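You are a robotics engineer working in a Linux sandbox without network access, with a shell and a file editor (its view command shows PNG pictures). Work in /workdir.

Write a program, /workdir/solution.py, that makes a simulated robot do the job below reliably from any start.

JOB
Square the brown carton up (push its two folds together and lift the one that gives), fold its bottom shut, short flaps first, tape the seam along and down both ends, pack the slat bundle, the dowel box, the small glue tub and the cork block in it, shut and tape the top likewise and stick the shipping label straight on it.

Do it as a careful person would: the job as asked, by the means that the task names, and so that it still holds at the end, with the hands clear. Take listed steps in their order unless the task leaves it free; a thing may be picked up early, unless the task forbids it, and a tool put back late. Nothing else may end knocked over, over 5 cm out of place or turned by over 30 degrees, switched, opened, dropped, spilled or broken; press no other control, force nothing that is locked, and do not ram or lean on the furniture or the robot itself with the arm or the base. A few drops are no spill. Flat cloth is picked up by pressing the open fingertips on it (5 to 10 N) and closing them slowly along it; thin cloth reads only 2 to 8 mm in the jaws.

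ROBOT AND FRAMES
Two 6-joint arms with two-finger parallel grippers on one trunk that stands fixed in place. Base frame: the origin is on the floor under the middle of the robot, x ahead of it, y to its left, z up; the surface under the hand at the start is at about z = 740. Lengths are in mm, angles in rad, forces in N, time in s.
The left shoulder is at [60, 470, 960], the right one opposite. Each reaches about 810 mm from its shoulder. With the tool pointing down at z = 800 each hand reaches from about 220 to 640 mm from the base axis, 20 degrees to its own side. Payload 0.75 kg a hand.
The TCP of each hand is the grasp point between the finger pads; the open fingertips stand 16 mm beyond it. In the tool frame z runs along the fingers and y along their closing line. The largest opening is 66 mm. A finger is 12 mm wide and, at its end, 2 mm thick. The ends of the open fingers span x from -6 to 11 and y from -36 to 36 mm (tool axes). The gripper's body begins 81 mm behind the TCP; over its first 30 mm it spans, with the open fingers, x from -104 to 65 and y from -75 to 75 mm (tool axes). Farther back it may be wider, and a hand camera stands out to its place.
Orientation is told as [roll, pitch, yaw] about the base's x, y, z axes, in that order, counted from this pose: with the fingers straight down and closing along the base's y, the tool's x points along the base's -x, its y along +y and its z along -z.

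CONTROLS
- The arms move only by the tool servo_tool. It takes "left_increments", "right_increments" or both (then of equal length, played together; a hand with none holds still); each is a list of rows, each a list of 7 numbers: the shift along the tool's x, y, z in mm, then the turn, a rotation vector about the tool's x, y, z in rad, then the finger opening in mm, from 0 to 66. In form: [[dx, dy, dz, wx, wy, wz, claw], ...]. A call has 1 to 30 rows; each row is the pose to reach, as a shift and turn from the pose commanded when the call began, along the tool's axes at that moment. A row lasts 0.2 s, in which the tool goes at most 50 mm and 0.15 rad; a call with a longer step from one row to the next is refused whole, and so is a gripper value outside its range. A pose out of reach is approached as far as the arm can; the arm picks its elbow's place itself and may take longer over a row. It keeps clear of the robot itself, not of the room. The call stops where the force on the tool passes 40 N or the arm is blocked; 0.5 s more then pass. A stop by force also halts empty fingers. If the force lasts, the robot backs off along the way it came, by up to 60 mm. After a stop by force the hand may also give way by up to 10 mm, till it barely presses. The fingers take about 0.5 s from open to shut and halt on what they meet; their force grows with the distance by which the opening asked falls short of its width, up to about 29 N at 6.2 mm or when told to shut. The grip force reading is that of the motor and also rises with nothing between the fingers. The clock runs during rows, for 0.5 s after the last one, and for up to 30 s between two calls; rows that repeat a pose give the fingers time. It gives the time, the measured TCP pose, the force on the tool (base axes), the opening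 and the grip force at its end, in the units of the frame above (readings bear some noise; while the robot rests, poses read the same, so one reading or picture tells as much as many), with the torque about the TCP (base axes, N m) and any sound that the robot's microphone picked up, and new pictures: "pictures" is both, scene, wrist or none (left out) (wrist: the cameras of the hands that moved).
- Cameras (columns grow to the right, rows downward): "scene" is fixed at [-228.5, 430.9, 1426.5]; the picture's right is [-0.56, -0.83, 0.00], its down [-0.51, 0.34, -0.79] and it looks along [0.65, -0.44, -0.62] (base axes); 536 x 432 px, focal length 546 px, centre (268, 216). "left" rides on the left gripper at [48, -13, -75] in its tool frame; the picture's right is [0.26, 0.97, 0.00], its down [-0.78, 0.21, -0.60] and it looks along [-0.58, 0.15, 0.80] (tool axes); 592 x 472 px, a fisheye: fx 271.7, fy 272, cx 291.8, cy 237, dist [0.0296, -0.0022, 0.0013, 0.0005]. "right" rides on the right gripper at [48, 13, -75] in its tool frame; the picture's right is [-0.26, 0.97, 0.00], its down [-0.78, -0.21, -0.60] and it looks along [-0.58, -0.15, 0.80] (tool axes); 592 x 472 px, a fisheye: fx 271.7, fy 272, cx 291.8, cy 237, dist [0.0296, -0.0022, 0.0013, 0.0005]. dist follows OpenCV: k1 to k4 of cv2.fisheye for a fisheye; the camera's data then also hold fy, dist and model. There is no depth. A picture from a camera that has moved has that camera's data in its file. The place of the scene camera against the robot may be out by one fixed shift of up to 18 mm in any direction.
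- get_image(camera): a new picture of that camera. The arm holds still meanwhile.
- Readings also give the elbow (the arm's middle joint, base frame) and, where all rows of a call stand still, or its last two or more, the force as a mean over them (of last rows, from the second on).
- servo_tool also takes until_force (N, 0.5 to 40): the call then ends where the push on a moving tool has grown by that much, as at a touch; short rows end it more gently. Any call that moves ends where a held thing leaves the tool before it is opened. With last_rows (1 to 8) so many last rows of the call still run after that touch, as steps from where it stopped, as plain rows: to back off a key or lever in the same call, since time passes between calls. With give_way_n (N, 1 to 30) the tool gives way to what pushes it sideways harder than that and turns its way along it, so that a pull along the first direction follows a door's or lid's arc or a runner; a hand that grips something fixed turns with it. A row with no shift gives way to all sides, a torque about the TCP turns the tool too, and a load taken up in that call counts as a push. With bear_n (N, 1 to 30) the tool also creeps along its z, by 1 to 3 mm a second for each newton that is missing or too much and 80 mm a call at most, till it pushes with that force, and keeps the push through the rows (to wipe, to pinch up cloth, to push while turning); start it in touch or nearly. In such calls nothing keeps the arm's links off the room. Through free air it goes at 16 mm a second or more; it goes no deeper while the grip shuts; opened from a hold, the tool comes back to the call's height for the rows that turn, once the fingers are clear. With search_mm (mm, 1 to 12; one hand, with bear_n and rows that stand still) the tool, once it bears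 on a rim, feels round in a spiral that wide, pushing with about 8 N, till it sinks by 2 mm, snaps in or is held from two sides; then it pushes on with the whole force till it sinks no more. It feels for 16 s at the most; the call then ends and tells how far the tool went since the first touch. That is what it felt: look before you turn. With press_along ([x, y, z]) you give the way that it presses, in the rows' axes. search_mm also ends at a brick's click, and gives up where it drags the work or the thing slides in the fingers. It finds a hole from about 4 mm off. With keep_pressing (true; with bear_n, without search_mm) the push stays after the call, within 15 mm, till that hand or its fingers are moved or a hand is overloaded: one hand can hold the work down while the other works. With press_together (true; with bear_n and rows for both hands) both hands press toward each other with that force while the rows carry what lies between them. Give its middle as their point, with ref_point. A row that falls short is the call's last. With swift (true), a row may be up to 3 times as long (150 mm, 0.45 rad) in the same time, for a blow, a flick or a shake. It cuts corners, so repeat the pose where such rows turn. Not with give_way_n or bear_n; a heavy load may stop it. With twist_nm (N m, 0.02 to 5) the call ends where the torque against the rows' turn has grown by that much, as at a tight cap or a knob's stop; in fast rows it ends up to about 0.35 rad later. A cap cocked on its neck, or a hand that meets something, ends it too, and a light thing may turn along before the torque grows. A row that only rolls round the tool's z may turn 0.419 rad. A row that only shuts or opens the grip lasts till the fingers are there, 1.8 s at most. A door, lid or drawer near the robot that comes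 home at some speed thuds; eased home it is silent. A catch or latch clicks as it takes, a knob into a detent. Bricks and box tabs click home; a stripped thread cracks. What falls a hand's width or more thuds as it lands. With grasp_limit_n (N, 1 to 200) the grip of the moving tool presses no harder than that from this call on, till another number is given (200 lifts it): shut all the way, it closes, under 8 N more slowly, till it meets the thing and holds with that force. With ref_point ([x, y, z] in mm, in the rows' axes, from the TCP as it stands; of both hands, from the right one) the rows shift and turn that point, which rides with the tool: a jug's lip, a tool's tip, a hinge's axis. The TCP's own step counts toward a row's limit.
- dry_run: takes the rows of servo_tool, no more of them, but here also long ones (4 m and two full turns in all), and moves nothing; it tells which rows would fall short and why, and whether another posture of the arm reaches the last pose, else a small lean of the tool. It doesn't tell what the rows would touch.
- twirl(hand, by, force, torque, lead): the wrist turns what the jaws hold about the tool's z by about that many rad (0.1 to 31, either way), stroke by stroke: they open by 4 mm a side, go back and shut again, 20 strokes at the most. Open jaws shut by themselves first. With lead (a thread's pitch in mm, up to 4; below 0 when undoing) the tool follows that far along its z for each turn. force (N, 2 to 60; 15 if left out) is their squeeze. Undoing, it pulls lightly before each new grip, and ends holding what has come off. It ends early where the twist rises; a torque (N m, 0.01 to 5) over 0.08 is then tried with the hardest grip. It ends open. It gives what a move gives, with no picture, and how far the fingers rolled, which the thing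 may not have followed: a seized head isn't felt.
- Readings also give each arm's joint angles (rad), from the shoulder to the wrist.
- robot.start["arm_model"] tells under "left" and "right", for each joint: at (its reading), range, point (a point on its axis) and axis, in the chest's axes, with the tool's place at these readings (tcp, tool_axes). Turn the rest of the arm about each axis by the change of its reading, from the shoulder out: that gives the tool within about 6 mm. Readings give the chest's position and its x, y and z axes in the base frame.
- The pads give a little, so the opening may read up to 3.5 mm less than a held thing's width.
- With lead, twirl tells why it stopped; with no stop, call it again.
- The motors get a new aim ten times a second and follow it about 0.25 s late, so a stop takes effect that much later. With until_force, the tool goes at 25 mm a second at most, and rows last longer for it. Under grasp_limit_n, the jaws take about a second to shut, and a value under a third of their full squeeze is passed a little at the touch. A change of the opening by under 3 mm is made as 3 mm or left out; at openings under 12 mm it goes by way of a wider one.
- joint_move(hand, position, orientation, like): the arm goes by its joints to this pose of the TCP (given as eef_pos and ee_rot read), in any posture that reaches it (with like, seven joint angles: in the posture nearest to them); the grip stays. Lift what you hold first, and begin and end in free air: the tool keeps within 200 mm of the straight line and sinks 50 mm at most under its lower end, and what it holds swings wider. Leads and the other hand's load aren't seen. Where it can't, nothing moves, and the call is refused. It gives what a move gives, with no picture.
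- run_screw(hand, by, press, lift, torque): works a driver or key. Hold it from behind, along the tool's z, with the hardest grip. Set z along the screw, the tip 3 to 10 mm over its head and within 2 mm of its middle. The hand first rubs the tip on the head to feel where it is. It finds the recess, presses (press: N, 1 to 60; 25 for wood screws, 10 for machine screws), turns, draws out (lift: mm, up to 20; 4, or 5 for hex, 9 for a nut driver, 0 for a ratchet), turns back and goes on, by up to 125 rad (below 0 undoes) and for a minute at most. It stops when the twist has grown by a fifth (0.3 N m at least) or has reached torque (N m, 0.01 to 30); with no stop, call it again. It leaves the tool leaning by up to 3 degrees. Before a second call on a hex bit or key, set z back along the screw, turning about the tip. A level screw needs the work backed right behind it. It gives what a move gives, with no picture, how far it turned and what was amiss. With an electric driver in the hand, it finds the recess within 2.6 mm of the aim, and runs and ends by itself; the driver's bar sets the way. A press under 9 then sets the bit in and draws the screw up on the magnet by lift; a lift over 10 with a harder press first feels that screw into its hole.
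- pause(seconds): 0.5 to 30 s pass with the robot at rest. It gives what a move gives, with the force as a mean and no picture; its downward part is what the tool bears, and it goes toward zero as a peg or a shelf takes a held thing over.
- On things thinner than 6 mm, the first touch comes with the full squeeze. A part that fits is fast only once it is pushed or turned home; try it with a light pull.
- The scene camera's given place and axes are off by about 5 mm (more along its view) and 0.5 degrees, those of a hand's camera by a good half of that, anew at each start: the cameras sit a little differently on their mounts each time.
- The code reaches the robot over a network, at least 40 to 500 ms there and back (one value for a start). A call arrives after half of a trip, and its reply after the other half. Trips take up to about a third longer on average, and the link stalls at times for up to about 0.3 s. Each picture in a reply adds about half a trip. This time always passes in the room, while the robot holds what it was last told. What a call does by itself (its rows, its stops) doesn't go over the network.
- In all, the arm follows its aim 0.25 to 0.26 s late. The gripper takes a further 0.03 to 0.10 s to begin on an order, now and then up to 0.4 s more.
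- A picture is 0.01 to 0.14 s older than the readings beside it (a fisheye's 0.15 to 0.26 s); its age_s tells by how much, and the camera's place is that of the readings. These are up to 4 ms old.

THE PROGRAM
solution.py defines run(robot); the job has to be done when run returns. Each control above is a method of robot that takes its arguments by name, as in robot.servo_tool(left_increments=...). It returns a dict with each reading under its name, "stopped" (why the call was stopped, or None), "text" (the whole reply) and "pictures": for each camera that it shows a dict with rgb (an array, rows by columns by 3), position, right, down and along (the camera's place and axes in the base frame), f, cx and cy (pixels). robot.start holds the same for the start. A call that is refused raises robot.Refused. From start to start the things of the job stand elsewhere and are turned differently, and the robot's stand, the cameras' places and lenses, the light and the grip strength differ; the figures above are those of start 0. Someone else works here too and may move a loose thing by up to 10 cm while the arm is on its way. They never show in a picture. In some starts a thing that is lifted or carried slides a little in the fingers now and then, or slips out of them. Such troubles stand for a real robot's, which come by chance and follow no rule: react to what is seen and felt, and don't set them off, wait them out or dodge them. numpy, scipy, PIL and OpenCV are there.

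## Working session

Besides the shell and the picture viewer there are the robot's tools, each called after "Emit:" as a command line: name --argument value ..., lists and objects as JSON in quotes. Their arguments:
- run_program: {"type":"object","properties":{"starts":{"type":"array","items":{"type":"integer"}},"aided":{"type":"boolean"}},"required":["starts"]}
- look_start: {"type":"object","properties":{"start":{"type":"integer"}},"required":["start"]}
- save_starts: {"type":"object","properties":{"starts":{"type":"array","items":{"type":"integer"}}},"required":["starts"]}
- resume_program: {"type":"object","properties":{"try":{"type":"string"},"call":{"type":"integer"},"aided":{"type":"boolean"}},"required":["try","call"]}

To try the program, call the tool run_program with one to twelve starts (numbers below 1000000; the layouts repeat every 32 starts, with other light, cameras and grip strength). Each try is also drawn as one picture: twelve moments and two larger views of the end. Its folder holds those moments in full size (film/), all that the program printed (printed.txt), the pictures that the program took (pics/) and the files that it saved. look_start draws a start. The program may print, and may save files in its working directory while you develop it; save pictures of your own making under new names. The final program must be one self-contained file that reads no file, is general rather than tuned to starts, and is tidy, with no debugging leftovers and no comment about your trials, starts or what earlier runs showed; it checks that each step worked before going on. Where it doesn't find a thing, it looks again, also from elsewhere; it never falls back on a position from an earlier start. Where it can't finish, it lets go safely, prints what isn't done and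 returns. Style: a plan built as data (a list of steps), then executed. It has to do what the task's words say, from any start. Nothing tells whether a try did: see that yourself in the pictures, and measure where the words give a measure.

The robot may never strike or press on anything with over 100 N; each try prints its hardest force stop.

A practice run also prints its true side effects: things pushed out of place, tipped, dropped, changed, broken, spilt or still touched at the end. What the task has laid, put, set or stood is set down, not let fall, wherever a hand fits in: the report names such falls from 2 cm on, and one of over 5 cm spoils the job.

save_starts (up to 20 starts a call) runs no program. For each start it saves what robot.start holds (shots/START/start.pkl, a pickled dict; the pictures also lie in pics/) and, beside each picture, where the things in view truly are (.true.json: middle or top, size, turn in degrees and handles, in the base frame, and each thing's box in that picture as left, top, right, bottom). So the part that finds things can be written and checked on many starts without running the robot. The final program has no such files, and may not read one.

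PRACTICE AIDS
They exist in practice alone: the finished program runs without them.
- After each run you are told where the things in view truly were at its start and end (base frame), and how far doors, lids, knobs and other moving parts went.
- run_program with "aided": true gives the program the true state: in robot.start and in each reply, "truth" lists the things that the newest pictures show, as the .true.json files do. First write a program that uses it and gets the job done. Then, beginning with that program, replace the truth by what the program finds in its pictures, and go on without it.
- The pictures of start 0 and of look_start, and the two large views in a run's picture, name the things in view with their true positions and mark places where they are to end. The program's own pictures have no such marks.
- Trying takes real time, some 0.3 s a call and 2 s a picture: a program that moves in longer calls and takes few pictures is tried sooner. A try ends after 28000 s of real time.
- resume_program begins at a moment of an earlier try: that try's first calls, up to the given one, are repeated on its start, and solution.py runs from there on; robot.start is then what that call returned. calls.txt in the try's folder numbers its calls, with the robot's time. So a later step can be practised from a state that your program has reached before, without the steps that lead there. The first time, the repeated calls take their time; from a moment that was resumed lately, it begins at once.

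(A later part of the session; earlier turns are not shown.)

View /workdir/v/all0.png

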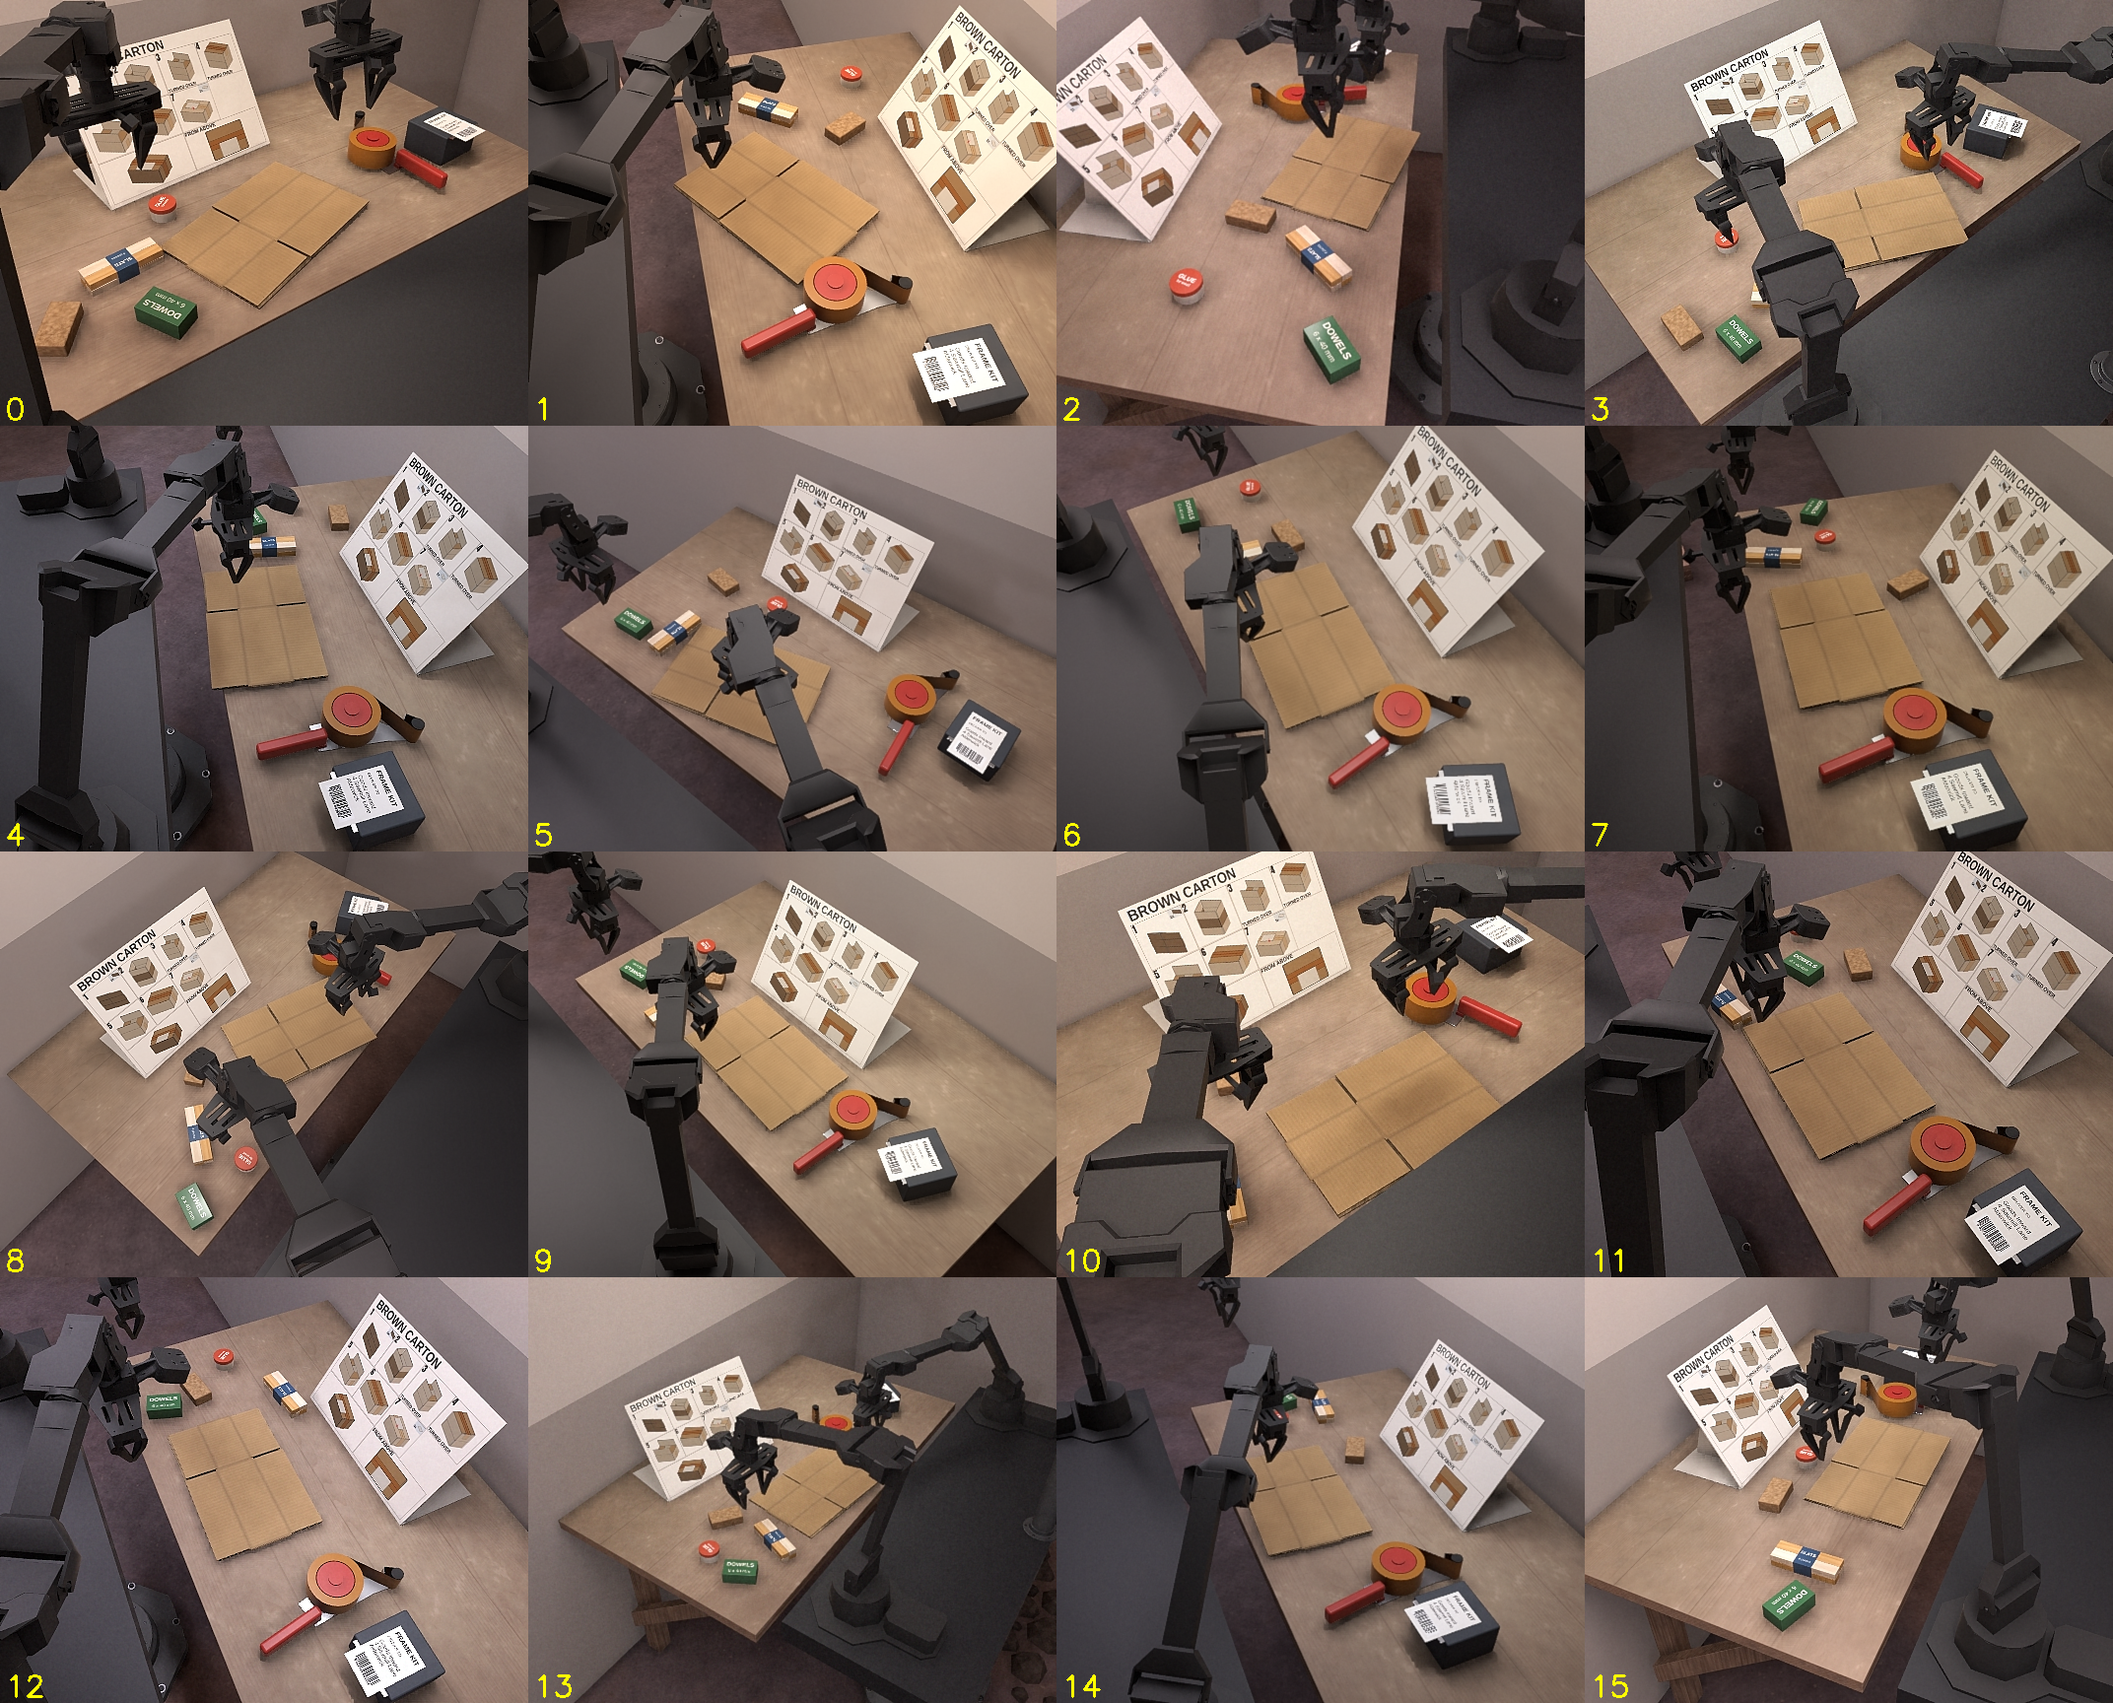

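```bash
cd /workdir; python3 -c "
import pickle, json, numpy as np, cv2
names=set()
for s in range(32):
    th={}
    for c in ['scene','left','right']:
        for t in json.load(open(f'shots/{s}/pics/000_{c}.true.json'))['things']: th[t['name']]=t
    names|=set(th)
    d=pickle.load(open(f'shots/{s}/start.pkl','rb'))
    g=lambda n,k:th.get(n,{}).get(k)
    print(s,g('brown carton','size'),g('brown carton inside','size'),g('red tape gun','size'),g('brown carton back wall','now'),g('brown carton back wall','pivot'),d['pictures']['scene']['position'],d['pictures']['scene']['f'],d['left_eef_pos'],d['right_eef_pos'],d['chest position'])
    if s==15:
        keep=th
print(names)
for t in keep.values(): t.pop('box',0); print(t)
d=pickle.load(open('shots/1/start.pkl','rb'))
im=d['pictures']['scene']['rgb']
a=cv2.resize(im[0:260,340:536],None,fx=4,fy=4,interpolation=cv2.INTER_CUBIC)
d=pickle.load(open('shots/12/start.pkl','rb'))
im=d['pictures']['scene']['rgb']
b=cv2.resize(im[172:432,250:470],None,fx=4,fy=4,interpolation=cv2.INTER_CUBIC)
cv2.imwrite('v/a.png',np.hstack([a,b])[...,::-1])
"
```

```text
0 [220.0, 91.0, 4.0] [208.0, 138.0] [307.0, 125.0, 58.0] 178.0 [507.0, -206.0, 749.0] [-228.5  430.9 1426.5] 546.4 [408.6, 258.5, 1007.9] [335.2, -108.7, 1030.4] [0.1, -0.1, 960.0]
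1 [220.0, 91.0, 4.0] [208.0, 138.0] [307.0, 125.0, 58.0] 178.0 [564.0, -96.0, 749.0] [ 313.6 -662.1 1569. ] 532.5 [375.7, 284.9, 1004.1] [348.9, -42.0, 1007.8] [0.1, 0.0, 959.9]
2 [220.0, 91.0, 4.0] [208.0, 138.0] [307.0, 125.0, 58.0] 178.0 [344.0, -161.0, 749.0] [ 285.1  874.7 1401.7] 478.7 [378.7, 300.9, 1039.9] [350.6, -1.8, 977.5] [0.1, 0.1, 960.1]
3 [220.0, 91.0, 4.0] [208.0, 138.0] [307.0, 125.0, 58.0] 178.0 [316.0, -150.0, 749.0] [-271.2  688.6 1831.6] 593.5 [349.6, 385.5, 1047.6] [286.4, -25.9, 1040.7] [-0.0, 0.1, 960.0]
4 [220.0, 91.0, 4.0] [208.0, 138.0] None 178.0 [396.0, -169.0, 749.0] [ 272.2 -709.1 1539.8] 471.9 [391.1, 281.1, 1038.8] [345.3, -65.8, 996.5] [0.0, 0.0, 960.2]
5 [220.0, 91.0, 4.0] [208.0, 138.0] [307.0, 125.0, 58.0] 178.0 [507.0, -19.0, 749.0] [  35.  -313.8 1671.4] 462.7 [334.9, 438.8, 982.3] [350.4, -0.2, 971.7] [-0.1, -0.2, 959.9]
6 [220.0, 91.0, 4.0] [208.0, 138.0] None 178.0 [407.0, -100.0, 749.0] [ 163.4 -458.7 1680.9] 514.2 [383.9, 431.9, 984.4] [281.9, 52.0, 944.6] [-0.1, -0.1, 959.8]
7 None [208.0, 138.0] None 178.0 [483.0, -135.0, 749.0] [ 297.7 -680.7 1486.6] 501.2 [347.1, 334.3, 972.6] [286.5, -14.7, 945.9] [0.1, 0.1, 960.0]
8 None [208.0, 138.0] [307.0, 125.0, 58.0] 178.0 [400.0, -202.0, 749.0] [ 159.3  501.3 1728.3] 417.6 [365.0, 334.2, 976.5] [350.0, -29.5, 984.5] [0.1, 0.2, 959.9]
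9 None [208.0, 138.0] [307.0, 125.0, 58.0] 178.0 [506.0, -297.0, 749.0] [ -39.3 -825.8 1914.2] 593.5 [309.2, 172.8, 1057.1] [333.7, -113.8, 1004.2] [-0.2, 0.0, 959.9]
10 [220.0, 91.0, 4.0] [208.0, 138.0] [307.0, 125.0, 58.0] 178.0 [307.0, -185.0, 749.0] [-103.3  452.7 1617.3] 593.5 [350.2, 288.9, 972.9] [347.1, -55.5, 976.8] [0.0, -0.1, 960.1]
11 [220.0, 91.0, 4.0] [208.0, 138.0] None 178.0 [483.0, -235.0, 749.0] [ 170.8 -669.4 1557.3] 540.8 [361.9, 209.7, 1004.3] [344.8, -72.1, 996.3] [0.2, -0.0, 960.1]
12 None [208.0, 138.0] None 178.0 [479.0, -183.0, 749.0] [ 264.8 -592.9 1649.6] 477.6 [359.9, 276.3, 1018.1] [277.3, -79.4, 1074.5] [0.1, -0.1, 960.0]
13 [220.0, 91.0, 4.0] [208.0, 138.0] [307.0, 125.0, 58.0] 178.0 [380.0, -107.0, 749.0] [-279.3 1246.7 1883.5] 593.5 [355.8, 455.6, 1005.8] [286.4, 2.4, 944.9] [0.0, -0.1, 960.0]
14 [220.0, 91.0, 4.0] [208.0, 138.0] None 178.0 [438.0, -83.0, 749.0] [  77.9 -940.8 1664. ] 593.5 [390.2, 436.2, 1077.5] [350.2, 15.1, 966.4] [-0.0, -0.0, 960.1]
15 [220.0, 91.0, 4.0] [208.0, 138.0] [307.0, 125.0, 58.0] 178.0 [433.0, -185.0, 749.0] [  56.  1065.  1616.9] 593.5 [447.7, 264.0, 976.7] [343.1, -78.8, 1006.1] [0.1, -0.0, 960.0]
16 [220.0, 91.0, 4.0] [208.0, 138.0] [307.0, 125.0, 58.0] 178.0 [320.0, -121.0, 749.0] [ 175.9  975.3 1797.4] 593.5 [318.4, 342.4, 1068.6] [285.1, 25.1, 944.8] [0.0, -0.0, 960.0]
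17 [220.0, 91.0, 4.0] [208.0, 138.0] [307.0, 125.0, 58.0] 178.0 [496.0, -144.0, 749.0] [ 202.  -571.5 1642.2] 445.7 [318.9, 327.1, 1016.4] [286.8, -15.5, 1000.9] [0.1, 0.1, 960.0]
18 None [208.0, 138.0] [307.0, 125.0, 58.0] 178.0 [397.0, -53.0, 749.0] [ 328.3 -517.9 1632.6] 400.9 [386.4, 428.4, 1074.1] [283.8, 37.2, 977.7] [0.0, -0.0, 960.1]
19 [220.0, 91.0, 4.0] [208.0, 138.0] [307.0, 125.0, 58.0] 178.0 [288.0, -291.0, 749.0] [-185.3  786.7 2329.4] 593.5 [360.9, 211.7, 1037.1] [321.7, -146.6, 1032.0] [0.1, -0.2, 959.9]
20 [220.0, 91.0, 4.0] [208.0, 138.0] [307.0, 125.0, 58.0] 178.0 [291.0, -220.0, 749.0] [-216.9  560.3 1416.8] 508.0 [438.8, 328.4, 974.7] [348.4, -48.3, 1027.7] [-0.1, -0.0, 960.2]
21 [220.0, 91.0, 4.0] [208.0, 138.0] [307.0, 125.0, 58.0] 178.0 [500.0, -253.0, 749.0] [ 309.4 -689.1 1714.1] 485.7 [374.7, 184.9, 977.2] [328.1, -128.6, 982.6] [-0.2, -0.0, 960.1]
22 [220.0, 91.0, 4.0] [208.0, 138.0] [307.0, 125.0, 58.0] 178.0 [420.0, -146.0, 749.0] [ 211.4  -61.7 1831.4] 472.8 [368.7, 433.9, 989.1] [287.3, 5.5, 1046.1] [-0.1, -0.1, 960.1]
23 [220.0, 91.0, 4.0] [208.0, 138.0] None 178.0 [377.0, -136.0, 749.0] [-308.5 -770.8 1699.6] 593.5 [346.8, 405.4, 1005.3] [350.2, -21.6, 998.5] [0.2, -0.1, 959.9]
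24 [220.0, 91.0, 4.0] [208.0, 138.0] [307.0, 125.0, 58.0] 178.0 [433.0, -235.0, 749.0] [  64.6 1037.9 1536.4] 593.5 [360.5, 262.4, 1072.5] [340.4, -90.3, 1007.8] [0.0, -0.1, 960.0]
25 [220.0, 91.0, 4.0] [208.0, 138.0] [307.0, 125.0, 58.0] 178.0 [439.0, -234.0, 749.0] [  32.8  486.4 1666.1] 496.7 [357.5, 216.6, 1036.3] [336.3, -104.4, 1018.4] [0.0, 0.0, 960.1]
26 [220.0, 91.0, 4.0] [208.0, 138.0] None 178.0 [453.0, -180.0, 749.0] [  86.1 -830.9 1400.1] 593.5 [348.6, 230.2, 1013.0] [282.6, -53.9, 947.0] [-0.1, 0.0, 960.0]
27 [220.0, 91.0, 4.0] [208.0, 138.0] [307.0, 125.0, 58.0] 178.0 [437.0, -73.0, 749.0] [-265.2 1217.3 1854.3] 593.5 [385.2, 341.4, 991.9] [287.0, -14.0, 999.7] [-0.2, 0.1, 960.1]
28 [220.0, 91.0, 4.0] [208.0, 138.0] None 178.0 [345.0, -147.0, 749.0] [  77.3  563.6 1633.4] 458.0 [414.2, 423.0, 1009.9] [286.1, -27.8, 1052.2] [0.3, -0.1, 960.1]
29 [220.0, 91.0, 4.0] [208.0, 138.0] None 178.0 [456.0, -210.0, 749.0] [ 125.3 -634.8 1564.6] 492.9 [353.7, 223.5, 1056.8] [282.1, -61.6, 1042.3] [0.0, 0.0, 960.0]
30 [220.0, 91.0, 4.0] [208.0, 138.0] [307.0, 125.0, 58.0] 178.0 [542.0, -74.0, 749.0] [-132.9  883.7 2306.1] 593.5 [354.5, 387.0, 1075.2] [286.7, -18.9, 946.6] [-0.1, -0.1, 959.9]
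31 [220.0, 91.0, 4.0] [208.0, 138.0] [307.0, 125.0, 58.0] 178.0 [499.0, -186.0, 749.0] [ 137.   466.2 1739.9] 498.2 [362.4, 292.9, 989.0] [348.9, -43.9, 1019.5] [-0.2, 0.1, 960.2]
{'brown carton', 'brown carton left wall', 'small glue tub', 'slat bundle', 'dowel box', 'brown carton left top flap', 'shipping label', 'brown carton front bottom flap', 'brown carton left bottom flap', 'brown carton right wall', 'brown carton right top flap', 'brown carton back wall', 'red tape gun', 'brown carton right bottom flap', 'brown carton front top flap', 'brown carton back bottom flap', 'brown carton inside', 'brown carton back top flap', 'cork block'}
{'name': 'brown carton', 'centre': [433.0, 75.0, 742.0], 'size': [220.0, 91.0, 4.0], 'yaw': -90.0, 'tilt': 0, 'foot_top_z': [740.0, 743.0]}
{'name': 'slat bundle', 'centre': [451.0, 364.0, 755.0], 'size': [140.0, 46.0, 30.0], 'yaw': -178.0, 'tilt': 0, 'foot_top_z': [740.0, 770.0]}
{'name': 'brown carton inside', 'top': [393.0, 75.0, 818.0], 'size': [208.0, 138.0], 'yaw': -90.0}
{'name': 'dowel box', 'centre': [431.0, 476.0, 757.0], 'size': [85.0, 52.0, 34.0], 'yaw': 71.0, 'tilt': 0, 'foot_top_z': [740.0, 774.0]}
{'name': 'small glue tub', 'centre': [609.0, 54.0, 757.0], 'size': [55.0, 55.0, 34.0], 'yaw': 3.0, 'tilt': 0, 'foot_top_z': [740.0, 774.0]}
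{'name': 'cork block', 'centre': [610.0, 206.0, 754.0], 'size': [90.0, 50.0, 28.0], 'yaw': 98.0, 'tilt': 0, 'foot_top_z': [740.0, 768.0]}
{'name': 'shipping label', 'centre': [493.0, -445.0, 815.0], 'size': [76.0, 114.0, 0.0], 'yaw': -90.0, 'tilt': 0, 'foot_top_z': [814.0, 816.0]}
{'name': 'brown carton back bottom flap', 'centre': [349.0, -75.0, 751.0], 'handles': [[319.0, -110.0, 751.0]], 'moves': 'turns', 'axis': [0.0, -1.0, 0.0], 'pivot': [387.0, -75.0, 751.0], 'now': 0.0, 'shut_open': [90.0, 0.0]}
{'name': 'brown carton back wall', 'centre': [433.0, -75.0, 751.0], 'moves': 'turns', 'axis': [-1.0, 0.0, 0.0], 'pivot': [433.0, -185.0, 749.0], 'now': 178.0, 'shut_open': [90.0, 0.0]}
{'name': 'brown carton left wall', 'centre': [433.0, 110.0, 748.0], 'moves': 'turns', 'axis': [-1.0, 0.0, 0.0], 'pivot': [433.0, 35.0, 749.0], 'now': 2.0, 'shut_open': [90.0, 0.0]}
{'name': 'brown carton left top flap', 'centre': [513.0, 110.0, 748.0], 'handles': [[543.0, 110.0, 748.0]], 'moves': 'turns', 'axis': [0.0, 1.0, -0.03], 'pivot': [475.0, 110.0, 748.0], 'now': 0.0, 'shut_open': [90.0, 0.0]}
{'name': 'brown carton left bottom flap', 'centre': [353.0, 110.0, 748.0], 'handles': [[323.0, 86.0, 749.0]], 'moves': 'turns', 'axis': [0.0, -1.0, 0.03], 'pivot': [391.0, 110.0, 748.0], 'now': 0.0, 'shut_open': [90.0, 0.0]}
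{'name': 'brown carton front bottom flap', 'centre': [349.0, 75.0, 742.0], 'handles': [[319.0, 111.0, 742.0]], 'moves': 'turns', 'axis': [0.0, 1.0, 0.0], 'pivot': [387.0, 75.0, 742.0], 'now': 0.0, 'shut_open': [90.0, 0.0]}
{'name': 'brown carton back top flap', 'centre': [517.0, -75.0, 751.0], 'handles': [[547.0, -75.0, 751.0]], 'moves': 'turns', 'axis': [0.0, 1.0, 0.0], 'pivot': [479.0, -75.0, 751.0], 'now': 0.0, 'shut_open': [90.0, 0.0]}
{'name': 'brown carton front top flap', 'centre': [517.0, 75.0, 742.0], 'handles': [[547.0, 75.0, 742.0]], 'moves': 'turns', 'axis': [0.0, -1.0, 0.0], 'pivot': [479.0, 75.0, 742.0], 'now': 0.0, 'shut_open': [90.0, 0.0]}
{'name': 'red tape gun', 'centre': [462.0, -291.0, 769.0], 'size': [307.0, 125.0, 58.0], 'yaw': 10.0, 'tilt': 0, 'foot_top_z': [740.0, 798.0], 'handles': [[373.0, -324.0, 769.0]]}
```

View /workdir/v/a.png

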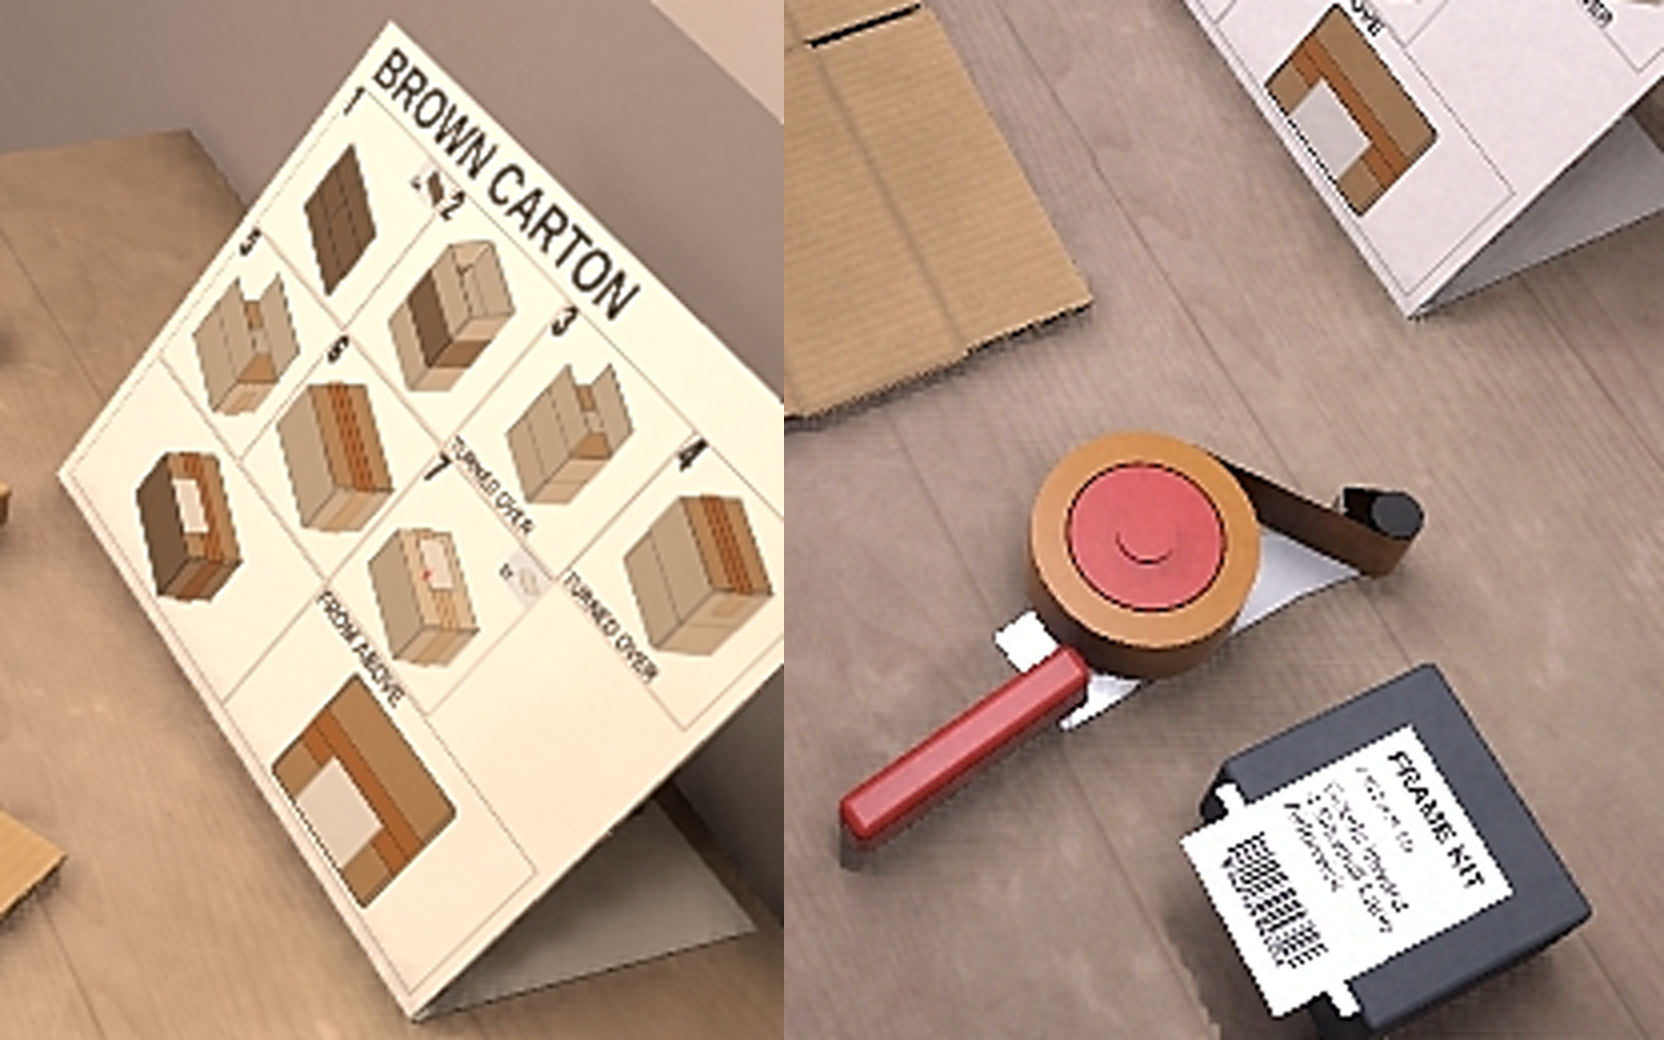

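```bash
cd /workdir; mkdir -p dev; cat > dev/base.py <<'EOF'
import numpy as np, cv2, pickle, os, time
from scipy.spatial.transform import Rotation as Rot
np.set_printoptions(precision=2, suppress=True, linewidth=200)
R0 = np.diag([-1.0, 1.0, -1.0])
def V(*a): return np.array(a, float)
def unit(v):
    v = np.asarray(v, float); return v / np.linalg.norm(v)
def rot(axis, deg): return Rot.from_rotvec(unit(axis) * np.radians(deg)).as_matrix()
X, Y, Z = np.eye(3)
def from_rpy(r): return Rot.from_euler('xyz', r).as_matrix() @ R0
def to_rpy(R): return Rot.from_matrix(R @ R0).as_euler('xyz')
def rotvec(R): return Rot.from_matrix(R).as_rotvec()
def frame_zx(z, x):
    z = unit(z); x = unit(np.asarray(x, float) - z * np.dot(x, z)); return np.c_[x, np.cross(z, x), z]
def frame_zy(z, y):
    z = unit(z); y = unit(np.asarray(y, float) - z * np.dot(y, z)); return np.c_[np.cross(y, z), y, z]

class Bot:
    def __init__(s, robot):
        s.r = robot; s.last = robot.start; s.log = []
        s.cmd = {h: s.pose(h) for h in ('left', 'right')}
        s.grip = {h: float(robot.start[h + '_width']) for h in ('left', 'right')}
        for h in s.grip:
            if robot.start[h + '_gripper_force'] > 8: s.grip[h] = 0.0
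            s.grip[h] = min(66, max(0, s.grip[h]))
        s.truth = {}; s.note(robot.start, 'start'); s.n = 0
    def pose(s, h): return np.array(s.last[h + '_eef_pos'], float), from_rpy(s.last[h + '_ee_rot'])
    def force(s, h): return np.array(s.last[h + '_contact_force'], float)
    def note(s, r, tag=''):
        if 'left_eef_pos' in r: s.last = r
        t = r.get('truth')
        if t:
            if isinstance(t, dict): t = t.get('things', t)
            for x in t:
                if isinstance(x, dict): s.truth[x['name']] = x
        s.log.append((tag, dict(r), {h: (s.cmd[h][0].copy(), s.cmd[h][1].copy()) for h in s.cmd}))
        return r
    def save(s): pickle.dump(s.log, open('log.pkl', 'wb'))
    def pic(s, cam, tag=''): return s.note(s.r.get_image(camera=cam), tag)['pictures'][cam]
    def path(s, paths, step=40, turn=0.12, hold=0, tag='', quiet=False, **kw):
        """paths: hand -> list of (p, R, grip) waypoints, the same count per hand"""
        hs = list(paths); n = len(paths[hs[0]])
        cur = {h: (s.cmd[h][0], s.cmd[h][1], s.grip[h]) for h in hs}; rows = {h: [] for h in hs}
        for i in range(n):
            nxt = {h: tuple(c if v is None else v for c, v in zip(cur[h], (tuple(paths[h][i]) + (None, None))[:3])) for h in hs}
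            k = max(1, *[int(np.ceil(max(np.linalg.norm(nxt[h][0] - cur[h][0]) / step, np.linalg.norm(rotvec(cur[h][1].T @ nxt[h][1])) / turn) - 1e-6)) for h in hs])
            for h in hs:
                w = rotvec(cur[h][1].T @ nxt[h][1])
                for j in range(1, k + 1):
                    rows[h].append((cur[h][0] + (nxt[h][0] - cur[h][0]) * j / k, cur[h][1] @ Rot.from_rotvec(w * j / k).as_matrix(), nxt[h][2]))
            cur = nxt
        for h in hs: rows[h] += [rows[h][-1]] * hold
        N = len(rows[hs[0]]); pics = kw.pop('pictures', None)
        for a in range(0, N, 30):
            args = dict(kw)
            if pics and a + 30 >= N: args['pictures'] = pics
            for h in hs:
                p0, Rc = s.cmd[h]
                args[h + '_increments'] = [[*map(float, Rc.T @ (p - p0)), *map(float, rotvec(Rc.T @ R)), float(g)] for p, R, g in rows[h][a:a + 30]]
            r = s.r.servo_tool(**args)
            s.last = r
            for h in hs:
                p, R, g = rows[h][a:a + 30][-1]; s.cmd[h] = (np.array(p, float), R); s.grip[h] = g
            s.note(r, tag)
            extra = [l for l in r['text'].split('\n') if not l.startswith(('left_', 'right_', 'time', 'chest'))]
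            if not quiet or r['stopped']:
                for h in hs:
                    p, R = s.pose(h)
                    print(f"{tag} t={r['time']:.1f} {h[0]} at", p.round(1), 'err', (p - s.cmd[h][0]).round(1), np.degrees(rotvec(R @ s.cmd[h][1].T)).round(1), 'F', s.force(h).round(1), 'w', r[h + '_width'], r[h + '_gripper_force'], extra or '')
            if r['stopped']:
                print('  STOPPED', r['stopped'])
                for h in hs: s.cmd[h] = s.pose(h)
                break
        return r
    def go(s, h, p=None, R=None, g=None, **kw): return s.path({h: [(None if p is None else np.array(p, float), R, g)]}, **kw)
    def jmove(s, h, p, R, like=None, tag=''):
        kw = {} if like is None else {'like': [float(x) for x in like]}
        r = s.r.joint_move(hand=h, position=[float(x) for x in p], orientation=[float(x) for x in to_rpy(R)], **kw)
        s.last = r; s.cmd[h] = (np.array(p, float), R); s.note(r, tag)
        pp, RR = s.pose(h)
        print(f"{tag} J t={r['time']:.1f} {h[0]} at", pp.round(1), 'err', (pp - p).round(1), np.degrees(rotvec(RR @ R.T)).round(1), r[h + '_joint angles'], r['stopped'] or '')
        return r
    def show(s, *keys):
        for n, t in s.truth.items():
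            if any(k in n for k in keys):
                print('   ', n.replace('brown carton', 'C'), {k: v for k, v in t.items() if k in ('centre', 'yaw', 'tilt', 'now', 'foot_top_z', 'size') and not ('now' in t and k == 'centre')})
EOF
cat > dev/e1.py <<'EOF'
def run(robot):
    import sys
    print(os.getcwd(), os.listdir('.'), sys.version)
    b = Bot(robot)
    print(type(robot.start['truth']), list(b.truth))
    try:
        g = V(*b.truth['red tape gun']['centre'])
        l = V(*b.truth['shipping label']['centre'])
        b.go('left', V(300, 450, 1000), R0, tag='park')
        # card
        b.go('right', V(560, -60, 1000), frame_zx(V(1, .5, -.35), V(0, 0, -1)), tag='card', pictures='both')
        b.go('right', V(450, -150, 1000), frame_zx(V(.3, 0, -1), V(-1, 0, 0)), tag='back')
        b.go('right', g + V(0, 0, 140), frame_zx(V(-.3, 0, -1), V(-1, 0, 0)), tag='gun', hold=2, pictures='wrist')
        b.go('right', g + V(100, 0, 100), frame_zx(V(0, 0, -1), V(-1, 0, 0)), tag='gun2', hold=2, pictures='wrist')
        b.go('right', g + V(170, 10, 70), frame_zx(V(0.3, 0, -1), V(-1, 0, 0)), tag='gun3', hold=2, pictures='wrist')
        b.go('right', g + V(110, -40, 80), frame_zx(V(0.2, -0.4, -1), V(0, 1, 0)), tag='gun4', hold=2, pictures='wrist')
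        b.go('right', l + V(0, 0, 100), R0, tag='label', hold=2, pictures='wrist')
        b.go('right', l + V(-110, 0, -30), R0, tag='label2', hold=2, pictures='both')
        print(b.last['text'])
    finally:
        b.save()
EOF
cat > mk.sh <<'EOF'
#!/bin/bash
cd /workdir; cat $(for f in "$@"; do echo dev/$f.py; done) > solution.py; python3 -m py_compile solution.py
EOF
chmod +x mk.sh; ./mk.sh base e1
```

```text
(no output)
```

Emit:
run_program --starts '[15]' --aided true

```text
start 15: the program ran to its end; ended at 22 s after 9 calls; force stops 0; side effects: none; picture: runs/003_start15/film.png
truly, at the start (base frame, mm): brown carton middle [433.0, 75.0, 742.0], turned -90.0 degrees; slat bundle middle [451.0, 364.0, 755.0], turned -178.0 degrees; brown carton inside top [393.0, 75.0, 818.0], turned -90.0 degrees; dowel box middle [431.0, 476.0, 757.0], turned 71.0 degrees; small glue tub middle [609.0, 54.0, 757.0], turned 3.0 degrees; cork block middle [610.0, 206.0, 754.0], turned 98.0 degrees; shipping label middle [493.0, -445.0, 815.0], turned -90.0 degrees; brown carton back bottom flap middle [349.0, -75.0, 751.0], turned to 0.0 degrees (shut 90.0, open 0.0); brown carton back wall middle [433.0, -75.0, 751.0], turned to 178.0 degrees (shut 90.0, open 0.0); brown carton left wall middle [433.0, 110.0, 748.0], turned to 2.0 degrees (shut 90.0, open 0.0); brown carton left top flap middle [513.0, 110.0, 748.0], turned to 0.0 degrees (shut 90.0, open 0.0); brown carton left bottom flap middle [353.0, 110.0, 748.0], turned to 0.0 degrees (shut 90.0, open 0.0); brown carton front bottom flap middle [349.0, 75.0, 742.0], turned to 0.0 degrees (shut 90.0, open 0.0); brown carton back top flap middle [517.0, -75.0, 751.0], turned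 to 0.0 degrees (shut 90.0, open 0.0); brown carton front top flap middle [517.0, 75.0, 742.0], turned to 0.0 degrees (shut 90.0, open 0.0); red tape gun middle [462.0, -291.0, 769.0], turned 10.0 degrees
truly, at the end (base frame, mm): brown carton middle [433.0, 75.0, 742.0], turned -90.0 degrees; slat bundle middle [451.0, 364.0, 755.0], turned -178.0 degrees; brown carton inside top [393.0, 75.0, 818.0], turned -90.0 degrees; dowel box middle [431.0, 476.0, 757.0], turned 71.0 degrees; small glue tub middle [609.0, 54.0, 757.0], turned 3.0 degrees; cork block middle [610.0, 206.0, 754.0], turned 98.0 degrees; shipping label middle [493.0, -445.0, 815.0], turned -90.0 degrees; label feeder middle [519.0, -445.0, 777.0], turned -90.0 degrees; red tape gun middle [462.0, -291.0, 769.0], turned 10.0 degrees; brown carton back bottom flap middle [349.0, -75.0, 751.0], turned to 0.0 degrees (shut 90.0, open 0.0); brown carton back wall middle [433.0, -75.0, 751.0], turned to 178.0 degrees (shut 90.0, open 0.0); brown carton back top flap middle [517.0, -75.0, 751.0], turned to 0.0 degrees (shut 90.0, open 0.0); brown carton left bottom flap middle [353.0, 110.0, 748.0], turned to 0.0 degrees (shut 90.0, open 0.0); brown carton left wall middle [433.0, 110.0, 748.0], turned to 2.0 degrees (shut 90.0, open 0.0)
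truly, parts that move: brown carton back bottom flap turns from 90 (shut) to 0 (open) degrees: 0 at the start, 0 to 0 on the way, 0 at the end; brown carton back wall turns from 90 (shut) to 0 (open) degrees: 178 at the start, 178 to 178 on the way, 178 at the end; brown carton left wall turns from 90 (shut) to 0 (open) degrees: 2 at the start, 2 to 2 on the way, 2 at the end; brown carton left top flap turns from 90 (shut) to 0 (open) degrees: 0 at the start, 0 to 0 on the way, 0 at the end; brown carton left bottom flap turns from 90 (shut) to 0 (open) degrees: 0 at the start, 0 to 0 on the way, 0 at the end; brown carton front bottom flap turns from 90 (shut) to 0 (open) degrees: 0 at the start, 0 to 0 on the way, 0 at the end; brown carton back top flap turns from 90 (shut) to 0 (open) degrees: 0 at the start, 0 to 0 on the way, 0 at the end; brown carton front top flap turns from 90 (shut) to 0 (open) degrees: 0 at the start, 0 to 0 on the way, 0 at the end
 'brown carton back top flap', 'brown carton front top flap', 'red tape gun']
park t=1.8 l at [303.6 446.4 999.9] err [ 3.6 -3.6 -0.1] [-0.4 -0.4  0.1] F [ 5.5 -1.1  1. ] w 66.0 0.0 ["left joints allow a turn about the tool's z of: [3.142, -2.967]"]
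card t=4.7 r at [ 558.1  -58.9 1008.2] err [-1.9  1.1  8.2] [ 1.1  0.2 -0.5] F [0.  0.8 2.7] w 66.0 0.1 ["right joints allow a turn about the tool's z of: [0.873, -5.236]"]
back t=7.2 r at [ 446.1 -149.8  996.7] err [-3.9  0.2 -3.3] [-0.1  0.1  0.1] F [-5.3 -5.8 -3. ] w 66.0 0.1 ["right joints allow a turn about the tool's z of: [2.094, -3.84]"]
gun t=9.1 r at [ 458.6 -288.6  909.1] err [-3.4  2.4  0.1] [ 0.4  0.1 -0.3] F [-9.5 -3.2 -1.2] w 66.0 0.0 ["right joints allow a turn about the tool's z of: [2.618, -3.316]"]
gun2 t=10.7 r at [ 559.2 -288.5  868.7] err [-2.8  2.5 -0.3] [ 0.8  0.6 -0. ] F [-10.8  -2.5   0.2] w 66.0 0.1 ["right joints allow a turn about the tool's z of: [2.618, -3.316]"]
gun3 t=12.3 r at [ 630.2 -283.3  836.3] err [-1.8 -2.3 -2.7] [ 0.4  0.9 -0.2] F [-10.8  -5.    1. ] w 66.0 0.0 ["right joints allow a turn about the tool's z of: [2.618, -3.316]"]
gun4 t=16.1 r at [ 567.3 -331.   836.4] err [ -4.7   0.  -12.6] [0.3 1.7 0.1] F [-0.8  0.1 -2.3] w 66.0 0.0 ["right joints allow a turn about the tool's z of: [0.873, -5.236]"]
label t=19.9 r at [ 491.1 -441.9  904.6] err [ -1.9   3.1 -10.4] [ 0.8  1.1 -0.1] F [ 5.7  0.8 -2.8] w 66.0 0.2 ["right joints allow a turn about the tool's z of: [2.967, -2.967]"]
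label2 t=21.9 r at [ 385.7 -442.   787.2] err [2.7 3.  2.2] [ 1.  -0.6  0. ] F [ 1.5 -0.5  3. ] w 66.0 0.1 ["right joints allow a turn about the tool's z of: [2.967, -3.142]"]
time: 21.9
left_eef_pos: [300.6, 447.2, 999.0]
left_ee_rot: [-0.009, -0.003, 0.002]
left_contact_force: [2.7, -1.2, -0.3]
left_mean force: [2.82, -1.0, -0.1]
left_ft_torque: [0.02, -0.05, 0.04]
left_width: 66.0
left_gripper_force: 0.0
left_joint angles: [0.089, -0.368, 0.0, 2.149, 0.009, 1.358, 0.087]
left_elbow: [8.2, 475.0, 1261.0]
right_eef_pos: [385.7, -442.0, 787.2]
right_ee_rot: [0.018, -0.011, 0.0]
right_contact_force: [1.5, -0.5, 3.0]
right_mean force: [1.22, -0.89, 2.04]
right_ft_torque: [-0.02, 0.08, 0.13]
right_width: 66.0
right_gripper_force: 0.1
right_joint angles: [0.075, 0.304, 0.0, 2.203, 0.03, 0.623, 0.051]
right_elbow: [206.0, -458.9, 1228.1]
right joints allow a turn about the tool's z of: [2.967, -3.142]
chest position: [0.1, -0.0, 960.0]
chest axes: [[1.0, 0.0, 0.0], [0.0, 1.0, 0.0], [0.0, 0.0, 1.0]]
```

```bash
cd /workdir; ls -R runs/003_start15 | head -70; head -c 600 runs/003_start15/printed.txt; cat runs/003_start15/calls.txt | cut -c1-200; cat > mont.py <<'EOF'
import sys, cv2, numpy as np
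# usage: mont.py out cols scale files...
out, cols, sc = sys.argv[1], int(sys.argv[2]), float(sys.argv[3])
ims=[]
for f in sys.argv[4:]:
    crop=None
    if ':' in f: f,c=f.split(':'); crop=[int(x) for x in c.split(',')]
    im=cv2.imread(f)
    if crop: im=im[crop[1]:crop[3],crop[0]:crop[2]]
    im=cv2.resize(im,None,fx=sc,fy=sc,interpolation=cv2.INTER_CUBIC if sc>1 else cv2.INTER_AREA)
    cv2.putText(im,f.split('/')[-1][:-4],(3,14),0,.5,(0,255,255),1); ims.append(im)
H=max(i.shape[0] for i in ims); W=max(i.shape[1] for i in ims)
rows=(len(ims)+cols-1)//cols
M=np.zeros((rows*H,cols*W,3),np.uint8)
for k,i in enumerate(ims): M[k//cols*H:k//cols*H+i.shape[0],k%cols*W:k%cols*W+i.shape[1]]=i
cv2.imwrite(out,M)
EOF
```

```text
runs/003_start15:
calls.txt
film
film.png
log.pkl
pics
printed.txt
solution.py

runs/003_start15/film:
00_0s.png
01_0s.png
02_5s.png
03_5s.png
04_11s.png
05_11s.png
06_16s.png
07_16s.png
08_22s.png
09_22s.png
10_22s.png
11_22s.png

runs/003_start15/pics:
000_left.json
000_left.png
000_right.json
000_right.png
000_scene.json
000_scene.png
002_right.json
002_right.png
002_scene.json
002_scene.png
004_right.json
004_right.png
005_right.json
005_right.png
007_right.json
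007_right.png
008_right.json
008_right.png
010_right.json
010_right.png
011_right.json
011_right.png
011_scene.json
011_scene.png
/workdir/runs/003_start15 ['.link', 'solution.py', 'printed.txt', 'pics'] 3.13.15 (main, Aug  5 2026, 12:25:43) [GCC 15.3.0]
<class 'list'> ['brown carton', 'slat bundle', 'brown carton inside', 'dowel box', 'small glue tub', 'cork block', 'shipping label', 'brown carton back bottom flap', 'brown carton back wall', 'brown carton left wall', 'brown carton left top flap', 'brown carton left bottom flap', 'brown carton front bottom flap', 'brown carton back top flap', 'brown carton front top flap', 'red tape gun']
park t=1.8 l at [303.6 446.4 999.9] err [ 3.6 -3.6 -0.1] [-0.4 -0.4  0.1] F [ 5.5 -1 1.8 s servo_tool
2 4.7 s servo_tool
3 7.2 s servo_tool
4 9.1 s servo_tool
5 10.7 s servo_tool
6 12.3 s servo_tool
7 16.1 s servo_tool
8 19.9 s servo_tool
9 21.9 s servo_tool
```

```bash
cd /workdir; P=runs/003_start15/pics; python3 mont.py v/a.png 3 1.1 $P/002_right.png $P/004_right.png $P/005_right.png $P/007_right.png $P/008_right.png $P/011_right.png
```

```text
(no output)
```

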